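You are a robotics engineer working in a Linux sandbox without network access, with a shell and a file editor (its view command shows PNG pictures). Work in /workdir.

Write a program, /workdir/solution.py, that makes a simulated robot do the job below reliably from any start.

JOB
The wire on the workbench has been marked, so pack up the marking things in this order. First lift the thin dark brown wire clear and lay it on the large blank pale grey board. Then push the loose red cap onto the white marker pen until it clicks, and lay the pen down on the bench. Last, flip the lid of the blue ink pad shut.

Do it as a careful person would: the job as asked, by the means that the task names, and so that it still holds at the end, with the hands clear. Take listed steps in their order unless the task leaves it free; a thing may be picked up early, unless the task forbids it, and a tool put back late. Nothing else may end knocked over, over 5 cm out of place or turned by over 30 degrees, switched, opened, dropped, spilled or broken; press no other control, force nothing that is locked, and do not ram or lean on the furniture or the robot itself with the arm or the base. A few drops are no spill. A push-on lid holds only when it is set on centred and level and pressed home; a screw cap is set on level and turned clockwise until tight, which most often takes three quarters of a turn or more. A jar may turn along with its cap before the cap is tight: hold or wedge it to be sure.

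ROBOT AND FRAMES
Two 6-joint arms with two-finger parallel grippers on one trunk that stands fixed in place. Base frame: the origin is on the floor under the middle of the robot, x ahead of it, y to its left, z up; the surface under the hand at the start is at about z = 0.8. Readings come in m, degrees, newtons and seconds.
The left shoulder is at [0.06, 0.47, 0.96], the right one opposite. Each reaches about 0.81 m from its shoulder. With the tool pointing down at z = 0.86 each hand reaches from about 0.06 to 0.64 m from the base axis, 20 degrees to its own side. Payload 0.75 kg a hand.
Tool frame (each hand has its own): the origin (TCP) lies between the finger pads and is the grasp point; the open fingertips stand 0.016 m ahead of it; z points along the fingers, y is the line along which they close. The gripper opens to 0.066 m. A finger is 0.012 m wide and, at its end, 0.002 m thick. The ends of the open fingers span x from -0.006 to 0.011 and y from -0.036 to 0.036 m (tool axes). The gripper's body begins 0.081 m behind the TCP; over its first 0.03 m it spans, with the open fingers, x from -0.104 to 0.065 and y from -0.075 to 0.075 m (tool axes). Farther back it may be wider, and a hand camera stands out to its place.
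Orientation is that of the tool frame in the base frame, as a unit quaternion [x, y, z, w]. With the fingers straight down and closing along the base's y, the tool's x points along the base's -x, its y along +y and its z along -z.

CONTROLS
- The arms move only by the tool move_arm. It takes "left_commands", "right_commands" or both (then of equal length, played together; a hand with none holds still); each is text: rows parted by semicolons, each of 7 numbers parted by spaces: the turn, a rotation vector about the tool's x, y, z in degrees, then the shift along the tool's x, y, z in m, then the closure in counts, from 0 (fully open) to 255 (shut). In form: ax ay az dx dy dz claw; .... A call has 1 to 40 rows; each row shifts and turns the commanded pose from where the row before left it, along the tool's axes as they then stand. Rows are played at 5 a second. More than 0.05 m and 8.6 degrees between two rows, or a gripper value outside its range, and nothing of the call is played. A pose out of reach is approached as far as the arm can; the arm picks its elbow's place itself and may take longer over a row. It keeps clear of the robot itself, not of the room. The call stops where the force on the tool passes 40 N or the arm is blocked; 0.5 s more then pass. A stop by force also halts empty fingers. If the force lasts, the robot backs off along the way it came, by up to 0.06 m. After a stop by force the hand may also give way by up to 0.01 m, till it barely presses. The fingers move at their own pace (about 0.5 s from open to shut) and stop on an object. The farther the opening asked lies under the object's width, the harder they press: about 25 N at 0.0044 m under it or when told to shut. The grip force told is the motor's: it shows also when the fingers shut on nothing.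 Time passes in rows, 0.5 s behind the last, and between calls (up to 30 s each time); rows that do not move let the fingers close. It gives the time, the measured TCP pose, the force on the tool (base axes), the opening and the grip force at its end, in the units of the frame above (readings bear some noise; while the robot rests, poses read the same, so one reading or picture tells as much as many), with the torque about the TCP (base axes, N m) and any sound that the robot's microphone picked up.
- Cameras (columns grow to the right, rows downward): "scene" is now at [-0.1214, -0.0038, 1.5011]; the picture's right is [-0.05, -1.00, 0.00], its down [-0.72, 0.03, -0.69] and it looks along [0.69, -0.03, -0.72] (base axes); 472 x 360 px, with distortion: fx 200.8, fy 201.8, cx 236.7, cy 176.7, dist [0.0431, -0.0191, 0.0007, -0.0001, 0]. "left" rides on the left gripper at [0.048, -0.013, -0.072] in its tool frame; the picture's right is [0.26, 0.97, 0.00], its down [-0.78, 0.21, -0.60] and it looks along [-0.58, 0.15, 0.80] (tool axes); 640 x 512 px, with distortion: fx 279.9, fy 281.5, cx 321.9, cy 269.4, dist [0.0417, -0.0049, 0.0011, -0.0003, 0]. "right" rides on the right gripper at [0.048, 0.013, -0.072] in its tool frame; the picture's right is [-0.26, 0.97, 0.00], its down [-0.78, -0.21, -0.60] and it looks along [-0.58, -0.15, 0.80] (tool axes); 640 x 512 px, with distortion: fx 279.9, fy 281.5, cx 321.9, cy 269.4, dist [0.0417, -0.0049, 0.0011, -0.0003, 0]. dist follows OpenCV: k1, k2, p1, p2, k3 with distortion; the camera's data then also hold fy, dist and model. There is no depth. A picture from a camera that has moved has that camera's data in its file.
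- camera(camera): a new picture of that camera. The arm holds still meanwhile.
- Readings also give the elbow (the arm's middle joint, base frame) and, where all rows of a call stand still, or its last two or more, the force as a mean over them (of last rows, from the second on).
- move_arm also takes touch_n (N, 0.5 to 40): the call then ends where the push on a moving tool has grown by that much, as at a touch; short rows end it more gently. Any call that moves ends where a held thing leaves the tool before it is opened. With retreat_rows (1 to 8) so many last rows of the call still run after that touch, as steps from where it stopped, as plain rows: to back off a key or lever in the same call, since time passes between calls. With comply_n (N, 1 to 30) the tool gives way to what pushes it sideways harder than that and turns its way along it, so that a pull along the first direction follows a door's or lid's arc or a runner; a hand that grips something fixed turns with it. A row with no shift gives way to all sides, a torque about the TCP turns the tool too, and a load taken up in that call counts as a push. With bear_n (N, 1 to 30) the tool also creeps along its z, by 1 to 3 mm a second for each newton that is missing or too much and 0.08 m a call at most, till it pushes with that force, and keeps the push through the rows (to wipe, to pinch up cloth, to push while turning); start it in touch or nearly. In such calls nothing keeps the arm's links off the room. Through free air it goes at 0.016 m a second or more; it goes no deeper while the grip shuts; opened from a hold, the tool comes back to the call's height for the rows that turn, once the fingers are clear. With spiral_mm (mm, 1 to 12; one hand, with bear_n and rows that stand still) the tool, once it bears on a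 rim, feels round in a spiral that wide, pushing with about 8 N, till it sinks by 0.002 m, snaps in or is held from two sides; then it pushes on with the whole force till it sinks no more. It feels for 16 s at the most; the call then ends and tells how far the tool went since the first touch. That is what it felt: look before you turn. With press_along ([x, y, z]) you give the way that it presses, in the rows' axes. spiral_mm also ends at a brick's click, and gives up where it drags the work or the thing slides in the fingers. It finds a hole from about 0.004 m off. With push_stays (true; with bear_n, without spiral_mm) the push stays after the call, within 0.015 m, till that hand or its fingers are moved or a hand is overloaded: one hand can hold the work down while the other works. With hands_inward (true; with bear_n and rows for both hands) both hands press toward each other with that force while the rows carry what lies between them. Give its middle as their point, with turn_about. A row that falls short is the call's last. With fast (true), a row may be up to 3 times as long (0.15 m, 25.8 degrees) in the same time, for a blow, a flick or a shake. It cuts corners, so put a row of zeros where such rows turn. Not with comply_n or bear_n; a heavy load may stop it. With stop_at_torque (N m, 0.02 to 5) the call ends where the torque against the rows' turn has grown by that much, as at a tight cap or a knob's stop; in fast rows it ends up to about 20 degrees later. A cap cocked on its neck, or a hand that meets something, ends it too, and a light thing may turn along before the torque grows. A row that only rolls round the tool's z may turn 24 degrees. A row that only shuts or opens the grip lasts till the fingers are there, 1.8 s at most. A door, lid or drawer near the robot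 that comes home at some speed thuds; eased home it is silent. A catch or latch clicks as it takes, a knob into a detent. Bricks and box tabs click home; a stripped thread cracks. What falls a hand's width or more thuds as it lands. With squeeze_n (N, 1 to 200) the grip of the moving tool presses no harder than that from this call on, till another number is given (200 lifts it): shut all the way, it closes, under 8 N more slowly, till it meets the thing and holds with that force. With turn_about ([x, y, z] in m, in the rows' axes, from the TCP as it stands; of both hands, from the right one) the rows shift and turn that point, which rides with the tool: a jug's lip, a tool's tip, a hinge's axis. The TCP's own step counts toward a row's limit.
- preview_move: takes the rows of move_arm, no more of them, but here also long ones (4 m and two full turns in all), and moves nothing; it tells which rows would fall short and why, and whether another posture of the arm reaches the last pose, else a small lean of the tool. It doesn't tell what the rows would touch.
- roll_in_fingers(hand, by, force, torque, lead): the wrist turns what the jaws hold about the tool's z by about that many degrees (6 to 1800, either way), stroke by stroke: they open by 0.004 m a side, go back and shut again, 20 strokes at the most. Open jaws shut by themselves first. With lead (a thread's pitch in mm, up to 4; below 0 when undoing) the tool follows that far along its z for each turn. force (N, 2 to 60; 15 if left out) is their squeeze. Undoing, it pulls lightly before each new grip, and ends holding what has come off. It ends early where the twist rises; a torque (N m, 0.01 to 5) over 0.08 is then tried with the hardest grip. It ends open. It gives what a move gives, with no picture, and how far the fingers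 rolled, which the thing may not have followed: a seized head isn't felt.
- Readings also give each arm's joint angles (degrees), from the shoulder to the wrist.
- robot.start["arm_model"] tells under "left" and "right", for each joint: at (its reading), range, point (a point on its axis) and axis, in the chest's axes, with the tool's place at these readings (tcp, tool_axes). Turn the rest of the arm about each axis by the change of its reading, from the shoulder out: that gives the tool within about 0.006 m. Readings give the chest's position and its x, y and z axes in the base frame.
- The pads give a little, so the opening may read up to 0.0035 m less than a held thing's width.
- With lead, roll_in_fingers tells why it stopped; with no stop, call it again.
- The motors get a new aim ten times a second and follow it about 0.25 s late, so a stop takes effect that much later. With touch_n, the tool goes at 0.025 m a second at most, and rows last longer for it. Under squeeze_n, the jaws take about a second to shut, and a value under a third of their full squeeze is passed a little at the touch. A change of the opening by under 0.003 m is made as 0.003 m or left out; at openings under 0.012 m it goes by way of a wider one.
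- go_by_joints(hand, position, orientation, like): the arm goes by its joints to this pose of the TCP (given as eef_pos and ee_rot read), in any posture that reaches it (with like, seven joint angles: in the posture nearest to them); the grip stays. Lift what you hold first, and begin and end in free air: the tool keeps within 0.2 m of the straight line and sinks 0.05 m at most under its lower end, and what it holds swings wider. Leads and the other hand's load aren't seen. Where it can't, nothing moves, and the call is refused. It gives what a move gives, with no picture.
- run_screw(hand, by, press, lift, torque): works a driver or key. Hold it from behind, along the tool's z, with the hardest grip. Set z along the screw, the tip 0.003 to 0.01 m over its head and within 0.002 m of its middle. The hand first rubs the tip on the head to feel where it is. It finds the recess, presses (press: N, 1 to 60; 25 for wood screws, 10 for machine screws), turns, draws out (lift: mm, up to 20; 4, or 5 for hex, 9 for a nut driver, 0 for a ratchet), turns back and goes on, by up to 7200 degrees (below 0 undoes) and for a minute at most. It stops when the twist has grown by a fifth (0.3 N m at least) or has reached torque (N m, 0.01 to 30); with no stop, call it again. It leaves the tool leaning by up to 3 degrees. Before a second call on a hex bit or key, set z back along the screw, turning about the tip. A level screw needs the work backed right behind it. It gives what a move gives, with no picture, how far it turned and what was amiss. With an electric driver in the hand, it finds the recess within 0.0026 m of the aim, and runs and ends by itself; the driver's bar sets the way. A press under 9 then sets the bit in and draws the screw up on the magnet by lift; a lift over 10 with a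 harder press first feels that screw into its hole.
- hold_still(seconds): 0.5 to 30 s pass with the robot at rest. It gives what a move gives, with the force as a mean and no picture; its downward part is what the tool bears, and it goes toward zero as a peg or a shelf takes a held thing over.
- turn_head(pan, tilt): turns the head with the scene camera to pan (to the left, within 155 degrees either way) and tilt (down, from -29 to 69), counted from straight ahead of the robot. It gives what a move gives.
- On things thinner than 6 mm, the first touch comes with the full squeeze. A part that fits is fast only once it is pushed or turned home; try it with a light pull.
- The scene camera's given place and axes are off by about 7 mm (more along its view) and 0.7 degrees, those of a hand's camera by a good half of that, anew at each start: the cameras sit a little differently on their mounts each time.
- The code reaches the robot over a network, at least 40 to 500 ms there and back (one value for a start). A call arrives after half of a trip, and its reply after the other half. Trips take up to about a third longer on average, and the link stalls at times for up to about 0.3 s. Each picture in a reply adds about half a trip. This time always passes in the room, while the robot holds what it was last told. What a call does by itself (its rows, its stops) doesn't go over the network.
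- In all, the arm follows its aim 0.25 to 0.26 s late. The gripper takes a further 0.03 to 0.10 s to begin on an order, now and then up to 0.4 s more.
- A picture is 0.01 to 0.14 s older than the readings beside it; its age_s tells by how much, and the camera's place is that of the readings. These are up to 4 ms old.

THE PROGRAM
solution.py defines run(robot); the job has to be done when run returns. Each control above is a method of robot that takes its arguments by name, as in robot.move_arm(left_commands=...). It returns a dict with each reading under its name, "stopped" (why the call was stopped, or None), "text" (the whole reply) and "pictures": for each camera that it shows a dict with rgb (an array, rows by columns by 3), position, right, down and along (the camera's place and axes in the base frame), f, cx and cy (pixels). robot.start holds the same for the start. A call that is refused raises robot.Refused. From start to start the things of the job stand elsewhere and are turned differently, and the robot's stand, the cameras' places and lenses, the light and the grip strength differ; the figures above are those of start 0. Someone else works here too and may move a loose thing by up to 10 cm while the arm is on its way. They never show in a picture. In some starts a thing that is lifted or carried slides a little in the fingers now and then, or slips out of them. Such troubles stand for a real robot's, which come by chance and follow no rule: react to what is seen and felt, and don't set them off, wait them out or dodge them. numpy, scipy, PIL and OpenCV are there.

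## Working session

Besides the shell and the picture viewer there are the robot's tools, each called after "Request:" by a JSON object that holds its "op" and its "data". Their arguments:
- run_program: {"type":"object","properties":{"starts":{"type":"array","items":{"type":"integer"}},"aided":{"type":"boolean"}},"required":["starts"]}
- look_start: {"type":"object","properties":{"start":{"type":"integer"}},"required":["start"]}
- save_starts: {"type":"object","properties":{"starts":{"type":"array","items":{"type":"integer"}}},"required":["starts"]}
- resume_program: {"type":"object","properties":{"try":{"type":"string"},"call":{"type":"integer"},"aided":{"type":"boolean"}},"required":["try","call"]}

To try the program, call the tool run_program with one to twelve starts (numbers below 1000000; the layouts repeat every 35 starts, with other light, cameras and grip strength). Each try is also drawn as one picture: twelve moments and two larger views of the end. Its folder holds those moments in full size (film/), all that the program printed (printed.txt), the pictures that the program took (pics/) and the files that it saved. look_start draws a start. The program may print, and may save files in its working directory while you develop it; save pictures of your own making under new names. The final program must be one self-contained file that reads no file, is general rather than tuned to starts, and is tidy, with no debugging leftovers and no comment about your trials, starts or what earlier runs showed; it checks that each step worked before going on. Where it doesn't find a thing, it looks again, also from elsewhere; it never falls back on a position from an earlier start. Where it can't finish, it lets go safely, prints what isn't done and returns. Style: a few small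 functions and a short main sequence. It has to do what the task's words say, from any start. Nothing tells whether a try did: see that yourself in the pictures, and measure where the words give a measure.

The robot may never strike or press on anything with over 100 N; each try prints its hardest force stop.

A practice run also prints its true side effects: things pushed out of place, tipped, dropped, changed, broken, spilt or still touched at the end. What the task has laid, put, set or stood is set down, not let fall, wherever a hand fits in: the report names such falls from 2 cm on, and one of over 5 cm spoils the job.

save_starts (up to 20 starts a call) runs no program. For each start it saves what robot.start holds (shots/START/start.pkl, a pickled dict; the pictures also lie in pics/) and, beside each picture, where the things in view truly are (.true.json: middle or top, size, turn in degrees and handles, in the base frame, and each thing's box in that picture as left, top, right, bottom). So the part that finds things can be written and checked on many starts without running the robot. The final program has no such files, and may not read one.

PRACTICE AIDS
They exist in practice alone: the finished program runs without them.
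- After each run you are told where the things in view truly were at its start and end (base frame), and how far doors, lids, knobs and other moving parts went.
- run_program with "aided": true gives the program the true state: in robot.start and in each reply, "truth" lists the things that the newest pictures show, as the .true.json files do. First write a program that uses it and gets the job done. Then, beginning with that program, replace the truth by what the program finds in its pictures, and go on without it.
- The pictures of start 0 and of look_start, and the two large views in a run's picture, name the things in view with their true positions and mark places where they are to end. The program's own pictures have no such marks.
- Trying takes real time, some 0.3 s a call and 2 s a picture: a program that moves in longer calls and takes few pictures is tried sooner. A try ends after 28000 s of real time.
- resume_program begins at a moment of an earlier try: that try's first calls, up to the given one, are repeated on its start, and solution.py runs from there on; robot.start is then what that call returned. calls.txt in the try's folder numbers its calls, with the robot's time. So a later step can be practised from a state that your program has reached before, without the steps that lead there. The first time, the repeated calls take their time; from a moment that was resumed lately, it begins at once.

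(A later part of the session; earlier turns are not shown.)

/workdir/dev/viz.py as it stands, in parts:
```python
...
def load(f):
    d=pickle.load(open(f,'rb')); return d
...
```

```bash
cd /workdir; ls; ls src dev runs; cat src/a_core.py src/b_vision.py
```

```text
dev
pics
runs
shots
solution.py
src
start0
dev:
__pycache__
build.py
data.py
fing.py
lib.py
m.png
main.py
mont.py
pnp0.py
summ.py
t_find.py
viz.py

runs:
003_start0
004_start3
005_start3
005_start5
006_start1
006_start9

src:
a_core.py
b_vision.py
c_find.py
"""Pack up the marking things: wire onto the board, cap onto the pen, ink pad shut."""
from collections import namedtuple

import cv2
import numpy as np
from scipy import ndimage
from scipy.optimize import least_squares
from scipy.spatial.transform import Rotation

UP = np.array([0.0, 0.0, 1.0])
BENCH = 0.8
SHOULDER = {"left": np.array([0.06, 0.47, 0.96]), "right": np.array([0.06, -0.47, 0.96])}
UPPER_ARM, FOREARM, WRIST = 0.306, 0.3, 0.2
FINGERTIP, JAWS = 0.016, 0.066


class Failed(Exception):
    """A step can't be finished."""


# ---------------------------------------------------------------- geometry

class Pose(namedtuple("Pose", "p R")):
    """A place p and the axes R (as columns) of a tool or a thing."""

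    def __call__(self, points):
        return np.asarray(points) @ self.R.T + self.p

    def __mul__(self, other):
        return Pose(self(other.p), self.R @ other.R)

    def inverse(self):
        return Pose(-self.R.T @ self.p, self.R.T)

    def moved(self, shift):
        return Pose(self.p + shift, self.R)

    @property
    def z(self):
        return self.R[:, 2]


def norm(v):
    return np.linalg.norm(v, axis=-1)


def unit(v):
    return np.asarray(v, float) / np.expand_dims(norm(v) + 1e-12, -1)


def heading(degrees):
    return np.array([np.cos(np.radians(degrees)), np.sin(np.radians(degrees)), 0.0])


def bearing(v):
    return np.degrees(np.arctan2(v[1], v[0]))


def angle(a, b):
    return np.degrees(np.arccos(np.clip(unit(a) @ unit(b), -1, 1)))


def turn(axis, degrees):
    return Rotation.from_rotvec(unit(axis) * np.radians(degrees)).as_matrix()


def swing(a, b):
    """The least rotation that takes direction a to direction b."""
    return turn(np.cross(a, b) + [1e-9, 0, 0], angle(a, b))


def attitude(head, lean=0.0):
    """Tool axes: fingers down, camera looking toward head, fingers leaning that way by lean."""
    ahead = heading(head)
    across = np.cross(UP, ahead)
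    return turn(across, -lean) @ np.column_stack([-ahead, across, -UP])


def box(xs, ys, zs):
    return np.array([(x, y, z) for x in xs for y in ys for z in zs], float)


def lathe(*profile):
    """Corner points of a convex turned part, from (place along z, radius) pairs."""
    return np.array([r * heading(a) + z * UP for z, r in profile for a in range(0, 360, 9)])


# ---------------------------------------------------------------- pictures

def ramp(x, low, high):
    return np.clip((x - low) / (high - low), 0, 1)


def blueness(tone):
    return tone[..., 2] - tone[..., 0]


def is_red(tone):
    return ramp(tone[..., 0] - tone[..., 1] - np.maximum(tone[..., 1] - tone[..., 2], 0), 0.15, 0.45)


def is_white(tone):
    return ramp(blueness(tone), 0.02, 0.12) * ramp(tone.mean(-1), -1.4, -0.9)


def is_dark(tone):
    return ramp(-tone.max(-1), 0.45, 0.8)


def is_blue(tone):
    return ramp(tone[..., 2] - tone[..., :2].max(-1), 0.25, 0.45)


# A thing is a list of convex parts, each with a test of its colour.
PEN_RADIUS, PEN_BUTT, PEN_SHOULDER, PEN_NIB = 0.0092, -0.061, 0.0305, 0.061
PEN = [(lathe((PEN_BUTT, 0.008), (PEN_BUTT + 0.001, PEN_RADIUS), (PEN_SHOULDER, PEN_RADIUS)), is_white),
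       (lathe((PEN_SHOULDER, 0.0061), (0.046, 0.0061), (0.051, 0.0032)), is_white),
       (lathe((0.051, 0.002), (0.058, 0.002), (PEN_NIB, 0.0007)), is_red)]
CAP_RADIUS, CAP_HALF = 0.009, 0.02
CAP = [(lathe((-CAP_HALF, CAP_RADIUS), (CAP_HALF - 0.001, CAP_RADIUS), (CAP_HALF, 0.008)), is_red)]
TIPS = [(np.vstack([box([-0.0025, 0.008], [side * 0.033, side * 0.035], [FINGERTIP]),
                    box([-0.004, 0.012], [side * 0.033, side * 0.0475], [-0.008])]), is_dark) for side in (-1, 1)]
BOARD_HALF = np.array([0.17, 0.132])
WIRE_RADIUS, WIRE_LENGTH = 0.003, 0.28
HINGE, LID_WIDTH, PAD_TOP = np.array([0.0, 0.036, 0.008]), 0.074, 0.016
LID = box([-0.056, 0.056], [-LID_WIDTH, 0.001], [0, PAD_TOP - HINGE[2]])


def lid_pose(degrees):
    return Pose(HINGE, turn([-1, 0, 0], degrees))


def ink_pad(degrees):
    return [(box([-0.055, 0.055], [-0.036, 0.036], [0, 0.012]), is_blue), (lid_pose(degrees)(LID), is_blue)]


CELL = 0.002
GRID = np.stack(np.meshgrid(np.arange(0.16, 0.88, CELL), np.arange(-0.58, 0.6, CELL), [0.0], indexing="ij"), -1)[:, :, 0]


class View:
    """A picture with its camera. Its tones are log colours relative to the bench's colour."""

    def __init__(self, picture, mount=Pose(np.zeros(3), np.eye(3))):
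        axes = np.column_stack([picture["right"], picture["down"], picture["along"]])
        self.pose = Pose(np.array(picture["position"]), Rotation.from_matrix(axes).as_matrix()) * mount
        self.lens = np.array([[picture["f"], 0, picture["cx"]],
                              [0, picture.get("fy", picture["f"]), picture["cy"]], [0, 0, 1]])
        self.dist = np.array(picture.get("dist", np.zeros(5)), float)
        self.rgb = cv2.GaussianBlur(picture["rgb"].astype(np.float32), (0, 0), 0.6)
        self.bench = self.bench_colour()
        self.tone = self.tones(self.rgb)

    def bench_colour(self):
        height, width = self.rgb.shape[:2]
        pixels = box(range(0, width, 8), range(0, height, 8), [0])[:, :2]
        spots = self.at_height(pixels, BENCH)
        on_bench = (abs(spots[:, 0] - 0.56) < 0.3) & (abs(spots[:, 1]) < 0.45)
        colours = self.sample(self.rgb, pixels[None])[0][on_bench | (on_bench.sum() < 50)]
        colours = colours[colours.sum(1) >= 0.7 * np.percentile(colours.sum(1), 95)]
        warmth = (colours[:, 0] + 8) / (colours[:, 2] + 8)
        return np.median(colours[warmth >= np.percentile(warmth, 90) - 0.1], axis=0)

    def tones(self, rgb):
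        return np.log((rgb + 8) / (self.bench + 8))

    def pixels(self, points):
        local = self.pose.inverse()(points)
        flat = local[..., :2] / np.maximum(local[..., 2:], 1e-4)
        r2 = np.minimum(norm(flat)[..., None] ** 2, 3.0)
        k1, k2, p1, p2, k3 = self.dist
        flat = flat * (1 + r2 * (k1 + r2 * (k2 + r2 * k3)) + 2 * (flat @ [[p2], [p1]]).clip(-0.1, 0.1)) + r2 * [p2, p1]
        return (flat * self.lens.diagonal()[:2] + self.lens[:2, 2]).clip(-2e4, 2e4)

    def at_height(self, pixels, z):
        flat = cv2.undistortPoints(np.reshape(pixels, (-1, 1, 2)).astype(float), self.lens, self.dist)
        rays = np.c_[flat[:, 0], np.ones(len(flat))] @ self.pose.R.T
        spots = self.pose.p + rays * (z - self.pose.p[2]) / np.minimum(rays[:, 2:], -0.01)
        return spots.reshape(np.shape(pixels)[:-1] + (3,))

    def sees(self, pixels, margin=3):
        return ((pixels >= margin) & (pixels < np.array(self.rgb.shape[1::-1]) - margin)).all(-1)

    @staticmethod
    def sample(image, pixels):
        return cv2.remap(image, pixels.astype(np.float32), None, cv2.INTER_LINEAR)

    def plan(self, z):
        """The tones as seen from straight above, on the GRID at height z."""
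        return self.tones(self.sample(self.rgb, self.pixels(GRID + z * UP)))

    def silhouette(self, thing, pose):
        mask = np.zeros(self.rgb.shape[:2], np.uint8)
        for part, _ in thing:
            hull = cv2.convexHull(np.int32(8 * self.pixels(pose(part))))
            cv2.fillConvexPoly(mask, hull, 1, shift=3)
        return mask


def outline(view, part, pose):
    """Points on the part's outline in the view, with their outward directions in the picture."""
    corners = pose(part)
    hull = cv2.convexHull(np.float32(view.pixels(corners)), returnPoints=False)[:, 0]
    ring = view.pixels(corners[hull])
    sides = np.roll(ring, -1, 0) - ring
    run = np.r_[0, np.cumsum(norm(sides))]
    at = np.linspace(0, run[-1], int(np.clip(run[-1] / 2.5, 12, 300)), endpoint=False)
    side = np.searchsorted(run, at, side="right") - 1
    share = ((at - run[side]) / norm(sides)[side])[:, None]
    points = corners[hull][side] * (1 - share) + corners[np.roll(hull, -1)][side] * share
    return points, unit(sides[side][:, ::-1] * [1, -1])


def find_edges(view, pixels, outward, colour, reach):
    """For each outline pixel: how far outward the thing's edge shows, and how clearly."""
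    steps = np.arange(-reach - 2, reach + 2.1, 0.5)
    lines = pixels[:, None] + steps[:, None] * outward[:, None]
    along = outward[:, None, ::-1] * [1, -1]
    rgb = sum(view.sample(view.rgb, lines + k * along) for k in (-1, 0, 1)) / 3
    like = colour(view.tones(rgb))
    jump = rgb[:, 6:-2] - rgb[:, 2:-6]
    jump = norm(jump - 0.6 * jump.mean(-1, keepdims=True))
    peak = jump >= ndimage.maximum_filter1d(jump, 5, axis=1)
    clear = peak * np.tanh(jump / 15) * like[:, :-8] * (1 - (0.7 if colour is is_white else 0.95) * like[:, 8:])
    best = np.argmax(clear * np.exp(-(steps[4:-4] / reach) ** 2), axis=1).clip(1, jump.shape[1] - 2)
    rows = np.arange(len(best))
    before, top, after = (jump[rows, best + k] for k in (-1, 0, 1))
    fine = (0.25 * (after - before) / np.maximum(2 * top - before - after, 1e-3)).clip(-0.25, 0.25)
    return steps[4:-4][best] + fine, clear[rows, best]


def edge_equations(view, things, poses, reach):
    """Per thing: outline points, their pixel shift per metre moved, the edges' offsets and clarity."""
    covered = np.max([view.silhouette(thing, pose) for thing, pose in zip(things, poses)], axis=0)
    found = []
    for thing, pose in zip(things, poses):
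        columns = []
        for part, colour in thing:
            points, outward = outline(view, part, pose)
            pixels = view.pixels(points)
            free = view.sees(pixels) & (view.sample(covered, (pixels + 2 * outward)[None])[0] == 0)
            slopes = [((view.pixels(points + 1e-5 * d) - pixels) * outward).sum(1) / 1e-5 for d in np.eye(3)]
            rows = np.column_stack([points, *slopes, *find_edges(view, pixels, outward, colour, reach)])
            columns.append(rows[free])
        found.append(np.vstack(columns))
    return found


def fit(views, things, poses, slack=(0.02, 10.0), reaches=(10, 8, 6, 4, 3, 3, 2, 2)):
    """Move the things till their outlines lie on the edges in the views.

    The first view's camera is trusted; the others' cameras are corrected along with the things.
    slack is the doubt in m and degrees. Gives the poses and, per view and thing, the share of
    the outline that was found.
    """
    state = list(poses) + [view.pose for view in views[1:]]
    weight = np.tile(np.repeat([1 / slack[0], 1 / np.radians(slack[1])], 3), len(state)) ** 2
    total = np.zeros(len(weight))
    for reach in reaches:
        pivot = np.mean([pose.p for pose in state[:len(things)]], axis=0)
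        pivots = [pose.p for pose in state[:len(things)]] + [pivot] * (len(views) - 1)
        blocks, shares = [], np.zeros((len(views), len(things)))
        for v, view in enumerate(views):
            for t, rows in enumerate(edge_equations(view, things, state, reach)):
                block = np.zeros((len(rows), len(weight) + 2))
                for k, sign in [(t, 1)] + [(len(things) + v - 1, -1)] * (v > 0):
                    lever = np.cross(rows[:, :3] - pivots[k], rows[:, 3:6])
                    block[:, 6 * k:6 * k + 6] = sign * np.c_[rows[:, 3:6], lever]
                block[:, -2:] = rows[:, 6:]
                blocks.append(block)
                shares[v, t] = np.sum((abs(rows[:, 6]) < 1) & (rows[:, 7] > 0.15)) / max(len(rows), 20)
        rows = np.vstack(blocks)
        slopes, offsets, clarity = rows[:, :-2], rows[:, -2], rows[:, -1]
        step = np.zeros(len(weight))
        for scale in np.geomspace(reach, max(0.15 * reach, 0.5), 6):
            trust = 0.3 * clarity / (1 + ((offsets - slopes @ step) / scale) ** 2) ** 2
            step = np.linalg.solve(slopes.T * trust @ slopes + np.diag(weight),
                                   slopes.T * trust @ offsets - weight * total)
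        total += step
        for k, (shift, twist) in enumerate(step.reshape(-1, 2, 3)):
            R = Rotation.from_rotvec(twist).as_matrix()
            state[k] = Pose(pivots[k] + R @ (state[k].p - pivots[k]) + shift, R @ state[k].R)
        for view, pose in zip(views[1:], state[len(things):]):
            view.pose = pose
    return state[:len(things)], shares
```

```bash
cd /workdir; cat src/c_find.py; cat dev/build.py dev/data.py dev/t_find.py dev/viz.py
```

```text
# ---------------------------------------------------------------- finding the things

def disc(diameter):
    return cv2.getStructuringElement(cv2.MORPH_ELLIPSE, (int(diameter / CELL) | 1,) * 2)


def bar_mean(image, degrees, length, width, aside=0.0):
    """Mean of a plan over a bar round each cell."""
    cells = int(np.hypot(length, width + 2 * abs(aside)) / CELL / 2) + 1
    offsets = (np.moveaxis(np.mgrid[-cells:cells + 1, -cells:cells + 1], 0, -1)) * CELL
    inside = ((abs(offsets @ heading(degrees)[:2]) <= length / 2)
              & (abs(offsets @ heading(degrees + 90)[:2] - aside) <= width / 2))
    return cv2.filter2D(np.float32(image), -1, np.float32(inside / inside.sum()), borderType=cv2.BORDER_CONSTANT)


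def best_bar(score, degrees):
    """Score, place and heading of the best cell, given a function from heading to a plan of scores."""
    peaks = [(scores.max(), scores.argmax(), d) for d in degrees for scores in [score(d)]]
    value, cell, d = max(peaks)
    return value, GRID.reshape(-1, 3)[cell], d


def find_board(view):
    tone = view.plan(BENCH)
    blue = blueness(tone)
    vote = np.clip(blue - 0.05, -0.05, 0.1) * (tone.mean(-1) > -0.65) * (blue < 0.38)
    rim = np.maximum(vote, 0)
    value, place, degrees = best_bar(
        lambda d: bar_mean(vote + rim, d, *2 * BOARD_HALF) - 1.4 * bar_mean(rim, d, *2 * BOARD_HALF + 0.055),
        range(0, 180, 4))
    return Pose(place + (BENCH + 0.003) * UP, turn(UP, degrees)) if value > 0.012 else None


def find_wire(view, near=None):
    """Points along the wire: the longest, darkest thin line on a light ground."""
    tone = view.plan(BENCH + WIRE_RADIUS)
    light = tone.mean(-1)
    ground = cv2.morphologyEx(light, cv2.MORPH_CLOSE, disc(0.018))
    clutter = np.uint8((ground < -0.85) | (is_blue(tone) > 0.9))
    clutter = cv2.dilate(cv2.morphologyEx(clutter, cv2.MORPH_OPEN, disc(0.01)), disc(0.022))
    ridge = (ground - light) * (clutter == 0)
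    crest = cv2.dilate(ridge, disc(0.014))
    thin = (ridge > 0.15) & (ridge > 0.6 * crest)
    labels, count = ndimage.label(cv2.dilate(np.uint8(thin), disc(0.006)), np.ones((3, 3)))
    best, wire = 0.0, None
    for label, window in enumerate(ndimage.find_objects(labels), 1):
        cells = (labels[window] == label) & thin[window]
        cells &= ridge[window] > 0.45 * np.percentile(ridge[window][cells], 80)
        points = GRID[window][cells] + (BENCH + WIRE_RADIUS) * UP
        span = norm(np.ptp(points, axis=0))
        if not 0.04 < span < WIRE_LENGTH + 0.03 or (near is not None and norm(points - near).min() > 0.15):
            continue
        score = min(span, 0.2) * np.median(ridge[window][cells]) ** 2
        if score > best:
            best, wire = score, points
    return wire if best > 0.006 else None


def find_pen(view):
    """The lying pen's barrel: its middle and its heading, either way round."""
    tone = view.plan(BENCH + PEN_RADIUS)
    light = tone.mean(-1) > -0.8
    blue = np.clip(blueness(tone), 0, 0.15)
    white = blue * light * (blueness(tone) < 0.36)
    busy = np.where(light, blue, 0.07)
    value, place, degrees = best_bar(
        lambda d: bar_mean(white, d, 0.09, 0.013) - np.maximum(*(bar_mean(busy, d, 0.09, 0.008, a) for a in (-0.02, 0.02))),
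        range(0, 180, 6))
    return Pose(place + (BENCH + PEN_RADIUS) * UP, swing(UP, heading(degrees))) if value > 0.035 else None


def blob(view, colour, z, least, most):
    """The largest patch of that colour over the bench with an area (square metres) in that range."""
    mask = cv2.morphologyEx(np.uint8(colour(view.tone) > 0.5), cv2.MORPH_CLOSE, np.ones((3, 3)))
    _, labels, stats, middles = cv2.connectedComponentsWithStats(mask)
    spots = view.at_height(middles, z)
    areas = stats[:, 4] * (view.pose.inverse()(spots)[:, 2] / view.lens[0, 0]) ** 2
    good = (areas > least) & (areas < most) & (abs(spots[:, 0] - 0.53) < 0.33) & (abs(spots[:, 1]) < 0.52)
    good[0] = False
    return ndimage.binary_fill_holes(labels == np.argmax(areas * good)) if good.any() else None


def centroid(mask):
    return np.argwhere(mask).mean(0)[::-1]


def match(view, mask, thing, pose, unseen):
    """Slide the thing level till its silhouette lies on the mask. Gives the overlap and the pose."""
    middle = view.at_height(centroid(mask), pose.p[2])
    pose = Pose(middle, pose.R)
    for _ in range(3):
        shape = (view.silhouette(thing, pose) > 0) & ~unseen
        if not shape.any():
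            return 0.0, pose
        overlap = (shape & mask).sum() / (shape | mask).sum()
        pose = pose.moved(middle - view.at_height(centroid(shape), pose.p[2]))
    return overlap, pose


def find_cap(view):
    """The cap, standing or lying; a lying one may be either way round."""
    mask = blob(view, is_red, BENCH + 0.015, 1.5e-4, 2.5e-3)
    if mask is None:
        return None
    poses = [Pose((BENCH + CAP_HALF) * UP, np.eye(3))]
    poses += [Pose((BENCH + CAP_RADIUS) * UP, swing(UP, heading(d))) for d in range(0, 180, 15)]
    unseen = (is_dark(view.tone) > 0.9) & ~mask
    return max((match(view, mask, CAP, pose, unseen) for pose in poses), key=lambda m: m[0])[1]


Pad = namedtuple("Pad", "pose lid")


def find_pad(view, lids=(110,)):
    mask = blob(view, is_blue, BENCH + 0.02, 1.5e-3, 0.025)
    if mask is None:
        return None
    unseen = (is_dark(view.tone) > 0.9) & ~mask

    def best(options):
        return max((match(view, mask, ink_pad(lid), Pose(BENCH * UP, turn(UP, d)), unseen) + (d, lid)
                    for d, lid in options), key=lambda m: m[0])

    _, _, degrees, lid = best((d, lid) for d in range(0, 360, 10) for lid in lids)
    overlap, pose, _, lid = best((degrees + d, lid) for d in range(-6, 7, 2))
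    return Pad(pose, lid) if overlap > 0.5 else None
import glob
open('/workdir/dev/main.py','w').write(''.join(open(f).read() for f in sorted(glob.glob('/workdir/src/*.py'))))
import pickle,json,numpy as np
def start(i):
    s=pickle.load(open(f'/workdir/shots/{i}/start.pkl','rb')); T={}
    for c in ('scene','left','right'):
        for t in json.load(open(f'/workdir/shots/{i}/pics/000_{c}.true.json'))['things']: T.setdefault(t['name'],t)
    return s,T
from viz import *; from data import *
import time,sys
def wrap(a,m): return (a+m/2)%m-m/2
def report(v,T,tag):
    out=[tag]; t=time.time()
    e=lambda p,n: '%3.0f'%(1000*norm((p-T[n]['centre'])[:2]))
    b=find_board(v); out.append('board '+('   none ' if b is None else e(b.p,'blank backing board')+' %4.0f'%wrap(bearing(b.R[:,0])-T['blank backing board']['yaw'],180)))
    w=find_wire(v); out.append('wire '+('   none ' if w is None else e(w.mean(0),'brown wire')+' %4.0f'%(1000*norm(np.ptp(w,axis=0)))))
    p=find_pen(v); out.append('pen '+('   none ' if p is None else e(p.p-[.015,0,0],'marker pen')+' %4.0f'%wrap(bearing(p.z),180)))
    c=find_cap(v); out.append('cap '+(' none' if c is None else e(c.p,'marker cap')+' %d'%(c.z[2]>.5)))
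    d=find_pad(v); out.append('pad '+('   none ' if d is None else e(d.pose.p,'ink pad')+' %4.0f'%wrap(bearing(d.pose.R[:,0])-T['ink pad']['yaw'],360)))
    print(' | '.join(out),'%.1fs'%(time.time()-t))
if __name__=='__main__':
  for i in range(35):
    s,T=start(i); report(View(s['pictures']['scene']),T,'%2d'%i)
import pickle,cv2,numpy as np
import main as M
from main import *
np.set_printoptions(precision=4,suppress=True,linewidth=200)
def load(f):
    d=pickle.load(open(f,'rb')); return d
def hand(d,side):
    s=d['state']; return Pose(np.array(s[side+'_eef_pos']),Rotation.from_quat(s[side+'_ee_rot']).as_matrix())
def draw(view,things,poses,size=400,pad=15,full=False):
    uv=np.vstack([view.pixels(p(part)) for t,p in zip(things,poses) for part,_ in t]); H,W=view.rgb.shape[:2]
    lo=np.maximum(uv.min(0)-pad,0); hi=np.minimum(uv.max(0)+pad,[W,H])
    if full or (hi<=lo).any(): lo=np.zeros(2); hi=np.array([W,H])
    c=(lo+hi)/2; k=size/(hi-lo).max()
    A=np.array([[k,0,size/2-k*c[0]],[0,k,size/2-k*c[1]]])
    im=cv2.warpAffine(view.rgb[...,::-1].clip(0,255).astype(np.uint8),A,(size,size),flags=cv2.INTER_CUBIC)
    for rows in edge_equations(view,things,poses,2):
        for r in rows:
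            u=A@np.r_[view.pixels(r[:3]),1]; ok=abs(r[6])<1 and r[7]>.15
            cv2.circle(im,(int(round(u[0])),int(round(u[1]))),1,(0,200,0) if ok else (255,0,255),-1)
    return im
def sheet(ims,cols,f='/workdir/dev/m.png'):
    ims=list(ims)
    while len(ims)%cols: ims.append(ims[0]*0)
    cv2.imwrite(f,np.vstack([np.hstack(ims[i:i+cols]) for i in range(0,len(ims),cols)]))
def label(im,t):
    cv2.putText(im,t,(3,14),0,0.45,(0,0,0),3); cv2.putText(im,t,(3,14),0,0.45,(0,255,255),1); return im
```

```bash
cd /workdir; cat dev/lib.py; cat solution.py; cat dev/mont.py; nproc; free -g
```

```text
import numpy as np, cv2, pickle
from scipy.spatial.transform import Rotation as Rot
UP=np.array([0,0,1.]); BENCH=0.8
SHOULDER={'left':np.array([.06,.47,.96]),'right':np.array([.06,-.47,.96])}
def unit(v):
    v=np.asarray(v,float); return v/np.linalg.norm(v)
def heading(deg): return np.array([np.cos(np.radians(deg)),np.sin(np.radians(deg)),0])
def turn(axis,deg): return Rot.from_rotvec(unit(axis)*np.radians(deg)).as_matrix()
def attitude(head,lean=0):
    """fingers down, camera looking along heading, fingers leaning toward heading by lean"""
    h=heading(head); R=np.column_stack([-h,np.cross(UP,h),-UP])
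    return turn(R[:,1],-lean)@R
class Hand:
    def __init__(s,bot,side): s.bot=bot; s.side=side; s.claw=0
    @property
    def p(s): return np.array(s.bot.state[s.side+'_eef_pos'])
    @property
    def R(s): return Rot.from_quat(s.bot.state[s.side+'_ee_rot']).as_matrix()
    @property
    def opening(s): return s.bot.state[s.side+'_opening']
    @property
    def force(s): return np.array(s.bot.state[s.side+'_ft_force'])
    def rows(s,way,step=0.03,deg=7.5,n=None):
        p,R=s.p,s.R; out=[]
        for q,Q in way:
            Q=R if Q is None else Q
            rv=Rot.from_matrix(R.T@Q).as_rotvec()
            k=n or max(1,int(np.ceil(max(np.linalg.norm(q-p)/step,np.degrees(np.linalg.norm(rv))/deg))))
            for i in range(k):
                d=R.T@(q-p)/(k-i); p=p+R@d; R=R@Rot.from_rotvec(rv/k).as_matrix()
                out.append(' '.join('%.3f'%a for a in np.degrees(rv/k))+' '+' '.join('%.5f'%a for a in d)+' %d'%s.claw)
        return out
    def play(s,rows,**kw):
        for i in range(0,len(rows),40):
            r=s.bot.call('move_arm',**{s.side+'_commands':';'.join(rows[i:i+40])},**kw)
            if r['stopped']: print('stopped:',r['stopped']); break
        return r
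    def go(s,p,R=None,step=0.03,fix=0,tol=0.001,**kw):
        R=s.R if R is None else R; p=np.array(p,float)
        r=s.play(s.rows([(p,R)],step),**kw)
        for _ in range(fix):
            if r['stopped'] or (np.linalg.norm(s.p-p)<tol and Rot.from_matrix(s.R.T@R).magnitude()<0.008): break
            r=s.play(s.rows([(p,R)],step),**kw)
        return r
    def jump(s,p,R,**kw):
        return s.bot.call('go_by_joints',hand=s.side,position=[float(a) for a in p],orientation=[float(a) for a in Rot.from_matrix(R).as_quat()],**kw)
    def grip(s,width,**kw):
        s.claw=int(round(255*(1-np.clip(width/0.066,0,1))))
        return s.play(['0 0 0 0 0 0 %d'%s.claw],**kw)
    def look(s,tag=''): return s.bot.look(s.side,tag)
    def show(s,tag=''):
        log(tag,s.side,'t',s.bot.state['t'],s.p,'z',s.R[:,2].round(3),'x',s.R[:,0].round(3),'F',s.force,'open',s.opening,'grip',s.bot.state[s.side+'_grip_force'],'j',s.bot.state[s.side+'_joint angles'])
class Bot:
    def __init__(s,robot):
        s.robot=robot; s.state=dict(robot.start); s.left=Hand(s,'left'); s.right=Hand(s,'right'); s.n=0; s.truth={}
        s.note(robot.start)
    def note(s,r):
        for t in r.get('truth',[]): s.truth[t['name']]=t
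    def call(s,name,**kw):
        r=getattr(s.robot,name)(**kw); s.state.update(r); s.note(r)
        for l in r['text'].split('\n'):
            if not l.startswith(('t:','left_','right_','chest','head','left joints','right joints','taken')): print('   >>',l[:300])
        return r
    def look(s,cam,tag=''):
        r=s.call('camera',camera=cam); p=r['pictures'][cam]; s.n+=1
        pickle.dump({'pic':p,'state':{k:v for k,v in s.state.items() if k not in('pictures','text')},'truth':r.get('truth')},open(f'{s.n:03d}_{cam}_{tag}.pkl','wb'))
        return p
    def tell(s,*names):
        for n in names:
            log("   truth",{k:v for k,v in s.truth[n].items() if k not in ('box','size')})
def joints(side,p,R):
    d=p-0.2*R[:,2]-SHOULDER[side]; reach=np.linalg.norm(d)
    yaw=np.degrees(np.arctan2(d[1],d[0])); h=heading(yaw); y=np.cross(UP,h)
    rise=np.arcsin(d[2]/reach); bend=np.arccos(np.clip((0.3059**2+reach**2-0.09)/(2*0.3059*reach),-1,1))
    f=unit(d-0.3059*(h*np.cos(rise+bend)+UP*np.sin(rise+bend)))
    ax=unit(np.cross(f,R[:,2]))
    pitch=np.degrees(np.arccos(f@R[:,2]))
    roll=np.degrees(np.arctan2(np.cross(y,ax)@f,y@ax))
    spin=np.degrees(np.arctan2(np.cross(ax,R[:,1])@R[:,2],ax@R[:,1]))
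    sh=90-np.degrees(rise+bend)-11.3
    return reach,yaw,sh,np.degrees(np.arcsin(-f[2]))+90-sh,roll,pitch,spin
def log(*a):
    with open('log.txt','a') as f: print(*a,file=f)
def bear(h,n,rows=8,along=None,**kw):
    if along is not None: kw['press_along']=[float(a) for a in h.R.T@np.array(along)]
    return h.play(['0 0 0 0 0 0 %d'%h.claw]*rows,bear_n=n,**kw)
def bearing(side,p):
    d=p-SHOULDER[side]; return np.degrees(np.arctan2(d[1],d[0]))
def least_lean(side,p,head,lo=0):
    for lean in range(lo,60,2):
        if joints(side,p,attitude(head,lean))[0]<0.585: return lean
    return 60
import sys; sys.path.insert(0,'/workdir/dev')
from lib import *
def run(robot):
    b=Bot(robot); L,R=b.left,b.right
    PL,PR=np.array([.28,.5,1.02]),np.array([.28,-.5,1.02])
    L.jump(PL,attitude(0)); R.jump(PR,attitude(0)); b.call('turn_head',pan=0,tilt=48); b.look('scene','over'); L.look('park'); R.look('park')
    w=np.array(b.truth['brown wire']['centre']); bd=np.array(b.truth['blank backing board']['centre'])
    g=w+[-.012,.005,0]; h=bearing('left',g); lean=least_lean('left',g+[0,0,.012],h); A=attitude(h,lean); log('lean',lean)
    L.jump(g+[0,0,.16]-.15*heading(h),attitude(h,25)); L.look('wire_far'); w=np.array(b.truth['brown wire']['centre']); g=w+[-.012,.005,0]
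    L.go(g-.06*A[:,2],A,fix=1); L.look('wire_near'); L.show()
    L.claw=100
    L.go(g-.012*A[:,2]+[0,0,.008],A,fix=1); L.show()
    bear(L,2,8,along=[0,0,-1]); L.show('touch'); L.look('wire_touch')
    L.grip(0); L.show('grip'); L.look('wire_grip')
    L.go(L.p+[0,0,.05]); b.look('scene','lift'); b.tell('brown wire')
    L.go(L.p+[0,0,.13]-.03*heading(h)); L.show(); b.look('scene','lift'); L.look('wire_up'); b.tell('brown wire')
    h=bearing('left',bd); A=attitude(h,max(10,least_lean('left',bd,h)))
    L.go(bd+[0,0,.18],A); L.go(bd+[0,0,.025],A,step=.02,fix=1); L.show(); b.look('scene','down'); b.tell('brown wire')
    L.grip(.03); L.go(L.p+[0,0,.12]); L.look('laid'); L.claw=0; L.go(PL,attitude(0)); b.look('scene','laid'); b.tell('brown wire')
    pad=np.array(b.truth['ink pad']['centre']); h=bearing('right',pad)
    R.jump(pad+[0,0,.2]-.12*heading(h),attitude(h,10)); R.look('pad')
    lid=b.truth['ink pad lid']; pv=np.array(lid['pivot']); pad=np.array(b.truth['ink pad']['centre']); f=unit((pad-pv)*[1,1,0])
    A=attitude(h,least_lean('right',pad+.08*heading(h)+[0,0,.1],h)); tip=.016*A[:,2]
    R.claw=255
    R.go(pv-.06*f+[0,0,.11]-tip,A); R.go(pv-.06*f+[0,0,.05]-tip,A,fix=1); R.look('behind'); b.tell('ink pad lid','ink pad')
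    for a in (100,80,60,40,20):
        R.go(pv+.052*(np.cos(np.radians(a))*f+np.sin(np.radians(a))*UP)-tip,A,step=.008); R.show('arc%d'%a); b.look('scene','arc'); b.tell('ink pad lid','ink pad')
    bear(R,4,10,along=[0,0,-1]); R.show('press'); R.look('press'); b.tell('ink pad lid','ink pad')
    R.claw=0; R.go(pad+[0,0,.2]-.12*heading(h),attitude(h,10)); R.look('shut')
import sys,pickle,glob,numpy as np,cv2
# mont.py cols scale files...
cols=int(sys.argv[1]); sc=float(sys.argv[2]); fs=sys.argv[3:]
ims=[]
for f in fs:
    im=pickle.load(open(f,'rb'))['pic']['rgb'][...,::-1].copy() if f.endswith('pkl') else cv2.imread(f)
    c=np.zeros((512,640,3),np.uint8); 
    if im.shape[0]>512 or im.shape[1]>640:
        k=min(512/im.shape[0],640/im.shape[1]); im=cv2.resize(im,None,fx=k,fy=k,interpolation=cv2.INTER_AREA)
    c[:im.shape[0],:im.shape[1]]=im
    c=cv2.resize(c,None,fx=sc,fy=sc,interpolation=cv2.INTER_AREA if sc<1 else cv2.INTER_CUBIC)
    cv2.putText(c,'/'.join(f.split('/')[-2:])[-36:-4],(3,14),0,0.45,(0,255,255),1); ims.append(c)
while len(ims)%cols: ims.append(ims[0]*0)
cv2.imwrite('/workdir/dev/m.png',np.vstack([np.hstack(ims[i:i+cols]) for i in range(0,len(ims),cols)]))
2
               total        used        free      shared  buff/cache   available
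Mem:               3           0           3           0           0           3
Swap:              0           0           0
```

View /workdir/start0/pics/000_scene.png

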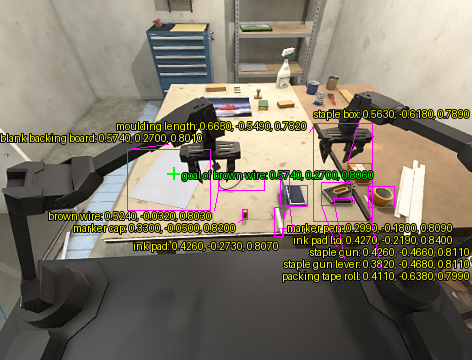

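```bash
cd /workdir; ls runs/005_start3 runs/005_start5 runs/004_start3 runs/006_start1; cat runs/005_start3/calls.txt | cut -c1-220 | head -60; python3 -c "
import json
for t in json.load(open('shots/0/pics/000_scene.true.json'))['things']: print(t)"
```

```text
runs/004_start3:
001_right_pen_a.pkl
002_right_pen_b.pkl
003_right_pen_c.pkl
004_right_pen_d.pkl
005_right_pen_e.pkl
006_right_pen_f.pkl
007_left_cap_a.pkl
008_left_cap_b.pkl
009_left_cap_c.pkl
010_left_cap_d.pkl
011_scene_.pkl
calls.txt
film
film.png
pics
printed.txt
solution.py

runs/005_start3:
001_right_pen_a.pkl
002_right_pen_b.pkl
003_right_pen_d.pkl
004_right_pen_e.pkl
005_right_pen_f.pkl
006_left_cap_a.pkl
007_left_cap_b.pkl
008_left_cap_d.pkl
009_left_meet.pkl
010_right_meet.pkl
011_scene_.pkl
calls.txt
film
film.png
pics
printed.txt
solution.py

runs/005_start5:
001_right_pen_a.pkl
002_right_pen_b.pkl
003_right_pen_d.pkl
004_right_pen_e.pkl
005_right_pen_f.pkl
006_left_cap_a.pkl
007_left_cap_b.pkl
008_left_cap_d.pkl
009_left_meet.pkl
010_right_meet.pkl
011_scene_.pkl
calls.txt
film
film.png
pics
printed.txt
solution.py

runs/006_start1:
001_scene_over.pkl
002_left_park.pkl
003_right_park.pkl
004_left_wire_far.pkl
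005_left_wire_near.pkl
006_left_wire_touch.pkl
007_left_wire_grip.pkl
008_scene_lift.pkl
009_scene_lift.pkl
010_left_wire_up.pkl
011_scene_down.pkl
012_left_laid.pkl
013_scene_laid.pkl
014_right_pad.pkl
015_right_behind.pkl
016_scene_arc.pkl
017_scene_arc.pkl
018_scene_arc.pkl
019_scene_arc.pkl
020_scene_arc.pkl
021_right_press.pkl
022_right_shut.pkl
calls.txt
film
film.png
log.txt
pics
printed.txt
solution.py
1 2.9 s go_by_joints
2 3.0 s camera
3 4.4 s move_arm
4 5.2 s move_arm
5 5.3 s camera
6 7.5 s move_arm
7 8.9 s move_arm
8 9.0 s camera
9 10.0 s move_arm
10 10.1 s camera
11 11.5 s move_arm
12 11.6 s camera
13 13.4 s go_by_joints
14 13.5 s camera
15 15.0 s move_arm
16 15.7 s move_arm
17 16.5 s move_arm
18 16.6 s camera
19 17.9 s move_arm
20 19.8 s move_arm
21 19.9 s camera
22 24.1 s move_arm
23 26.1 s move_arm
24 26.9 s move_arm
25 27.7 s move_arm
26 29.3 s move_arm
27 30.0 s move_arm
28 30.8 s move_arm
29 31.6 s move_arm
30 32.4 s move_arm
31 32.5 s camera
32 32.6 s camera
33 32.7 s camera
{'name': 'brown wire', 'centre': [0.524, -0.032, 0.803], 'corners': [[0.561, -0.142, 0.802], [0.537, 0.05, 0.804], [0.478, 0.044, 0.803], [0.546, -0.158, 0.802]], 'top_z': 0.806, 'box': [218, 173, 264, 190]}
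{'name': 'blank backing board', 'centre': [0.574, 0.27, 0.801], 'size': [0.341, 0.264, 0.003], 'yaw': 164.0, 'tilt': 0, 'foot_top_z': [0.8, 0.803], 'box': [127, 149, 210, 210]}
{'name': 'marker pen', 'centre': [0.299, -0.18, 0.809], 'size': [0.019, 0.019, 0.122], 'yaw': -90.0, 'tilt': 90, 'foot_top_z': [0.798, 0.82], 'box': [274, 207, 283, 236]}
{'name': 'ink pad lid', 'centre': [0.427, -0.219, 0.84], 'handles': [[0.428, -0.209, 0.875]], 'moves': 'turns', 'axis': [-1.0, 0.02, 0.0], 'pivot': [0.427, -0.237, 0.808], 'now': 110.1, 'shut_open': [0.0, 179.0], 'box': [280, 174, 289, 205]}
{'name': 'ink pad', 'centre': [0.426, -0.273, 0.807], 'size': [0.11, 0.072, 0.014], 'yaw': -1.0, 'tilt': 0, 'foot_top_z': [0.8, 0.814], 'box': [285, 185, 307, 206]}
{'name': 'staple gun', 'centre': [0.426, -0.466, 0.811], 'size': [0.139, 0.022, 0.066], 'yaw': -73.0, 'tilt': 90, 'foot_top_z': [0.8, 0.822], 'box': [321, 182, 351, 205]}
{'name': 'staple gun lever', 'centre': [0.382, -0.468, 0.811], 'handles': [[0.38, -0.484, 0.811]], 'moves': 'turns', 'axis': [0.0, 0.0, 1.0], 'pivot': [0.388, -0.421, 0.811], 'now': -0.0, 'shut_open': [0.0, 26.0], 'box': [334, 198, 354, 203]}
{'name': 'marker cap', 'centre': [0.33, -0.05, 0.82], 'size': [0.018, 0.018, 0.04], 'yaw': -90.0, 'tilt': 0, 'foot_top_z': [0.8, 0.84], 'box': [242, 209, 247, 219]}
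{'name': 'staple magazine', 'centre': [0.462, -0.486, 0.811], 'handles': [[0.473, -0.53, 0.811]], 'moves': 'slides', 'axis': [0.29, -0.96, 0.0], 'now': 0.0003, 'shut_open': [0.0, 0.09]}
{'name': 'board offcut', 'centre': [0.493, -0.483, 0.801], 'size': [0.017, 0.016, 0.002], 'yaw': -90.0, 'tilt': 0, 'foot_top_z': [0.8, 0.802]}
{'name': 'magazine catch', 'centre': [0.456, -0.529, 0.811], 'handles': [[0.445, -0.531, 0.811]], 'moves': 'turns', 'axis': [0.0, 0.0, -1.0], 'pivot': [0.46, -0.521, 0.811], 'now': -0.0, 'shut_open': [0.0, 28.0]}
{'name': 'board offcut', 'centre': [0.419, -0.593, 0.776], 'size': [0.015, 0.035, 0.002], 'yaw': -90.0, 'tilt': 0, 'foot_top_z': [0.775, 0.777]}
{'name': 'packing tape roll', 'centre': [0.411, -0.638, 0.799], 'size': [0.076, 0.074, 0.048], 'yaw': -90.0, 'tilt': 0, 'foot_top_z': [0.775, 0.823], 'box': [368, 186, 394, 207]}
{'name': 'moulding chip', 'centre': [0.458, -0.625, 0.777], 'size': [0.011, 0.013, 0.004], 'yaw': -90.0, 'tilt': 0, 'foot_top_z': [0.775, 0.779]}
{'name': 'staple box', 'centre': [0.563, -0.618, 0.789], 'size': [0.105, 0.06, 0.028], 'yaw': 179.0, 'tilt': 0, 'foot_top_z': [0.775, 0.803], 'box': [347, 163, 371, 183]}
{'name': 'moulding length', 'centre': [0.665, -0.549, 0.782], 'size': [0.71, 0.02, 0.014], 'yaw': -1.0, 'tilt': 0, 'foot_top_z': [0.775, 0.789], 'box': [313, 123, 372, 221]}
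```

```bash
cd /workdir; cat runs/005_start3/solution.py; python3 dev/mont.py 3 0.7 runs/005_start3/00{1,2,5,6,8,9}*.pkl runs/005_start3/01*.pkl runs/005_start5/009*.pkl
```

```text
import sys; sys.path.insert(0,'/workdir/dev')
from lib import *
def bear(h,n,rows=8,along=None,**kw):
    if along is not None: kw['press_along']=[float(a) for a in h.R.T@np.array(along)]
    return h.play(['0 0 0 0 0 0 %d'%h.claw]*rows,bear_n=n,**kw)
def run(robot):
    b=Bot(robot); L,R=b.left,b.right
    pen=np.array(b.truth['marker pen']['centre']); cap=np.array(b.truth['marker cap']['centre'])
    R.jump(pen+[0,0,.13],attitude(180)); R.show(); R.look('pen_a'); pen=np.array(b.truth['marker pen']['centre'])
    R.claw=100
    R.go(pen+[0.003,0,.025],attitude(180),fix=1); R.show(); R.look('pen_b')
    bear(R,3); R.show('touch')
    bear(R,3,4); R.show('touch2');  R.look('pen_d')
    R.grip(0); R.show('grip'); R.look('pen_e'); b.tell('marker pen')
    R.go(R.p+[0,0,.1]); R.show('lift'); R.look('pen_f'); b.tell('marker pen')
    A=attitude(-62,25)
    L.jump(cap+[0,0,.13],A); L.show(); L.look('cap_a'); cap=np.array(b.truth['marker cap']['centre'])
    L.go(cap+[0,0,.012],A,fix=2); L.look('cap_b'); L.show()
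    L.grip(0); L.show('grip'); b.tell('marker cap')
    capax=L.R.T@np.array([0,0,-1.])
    L.go(L.p+[0,0.1,.18]); L.look('cap_d'); b.tell('marker cap')
    RR=attitude(50,65); P=np.array([.36,-.09,.925]); a=-RR[:,0]
    R.go(R.p,attitude(50)); R.show(); R.go(P,RR,fix=2); R.show(); 
    RL=turn(RR[:,1],25)@attitude(-40,25)
    print(RL@capax,a)
    L.go(P+a*.12,RL,fix=1); L.show()
    L.go(P+a*.105,RL,fix=2); L.show(); L.look('meet'); R.look('meet'); b.look('scene'); b.tell('marker cap','marker pen')
```

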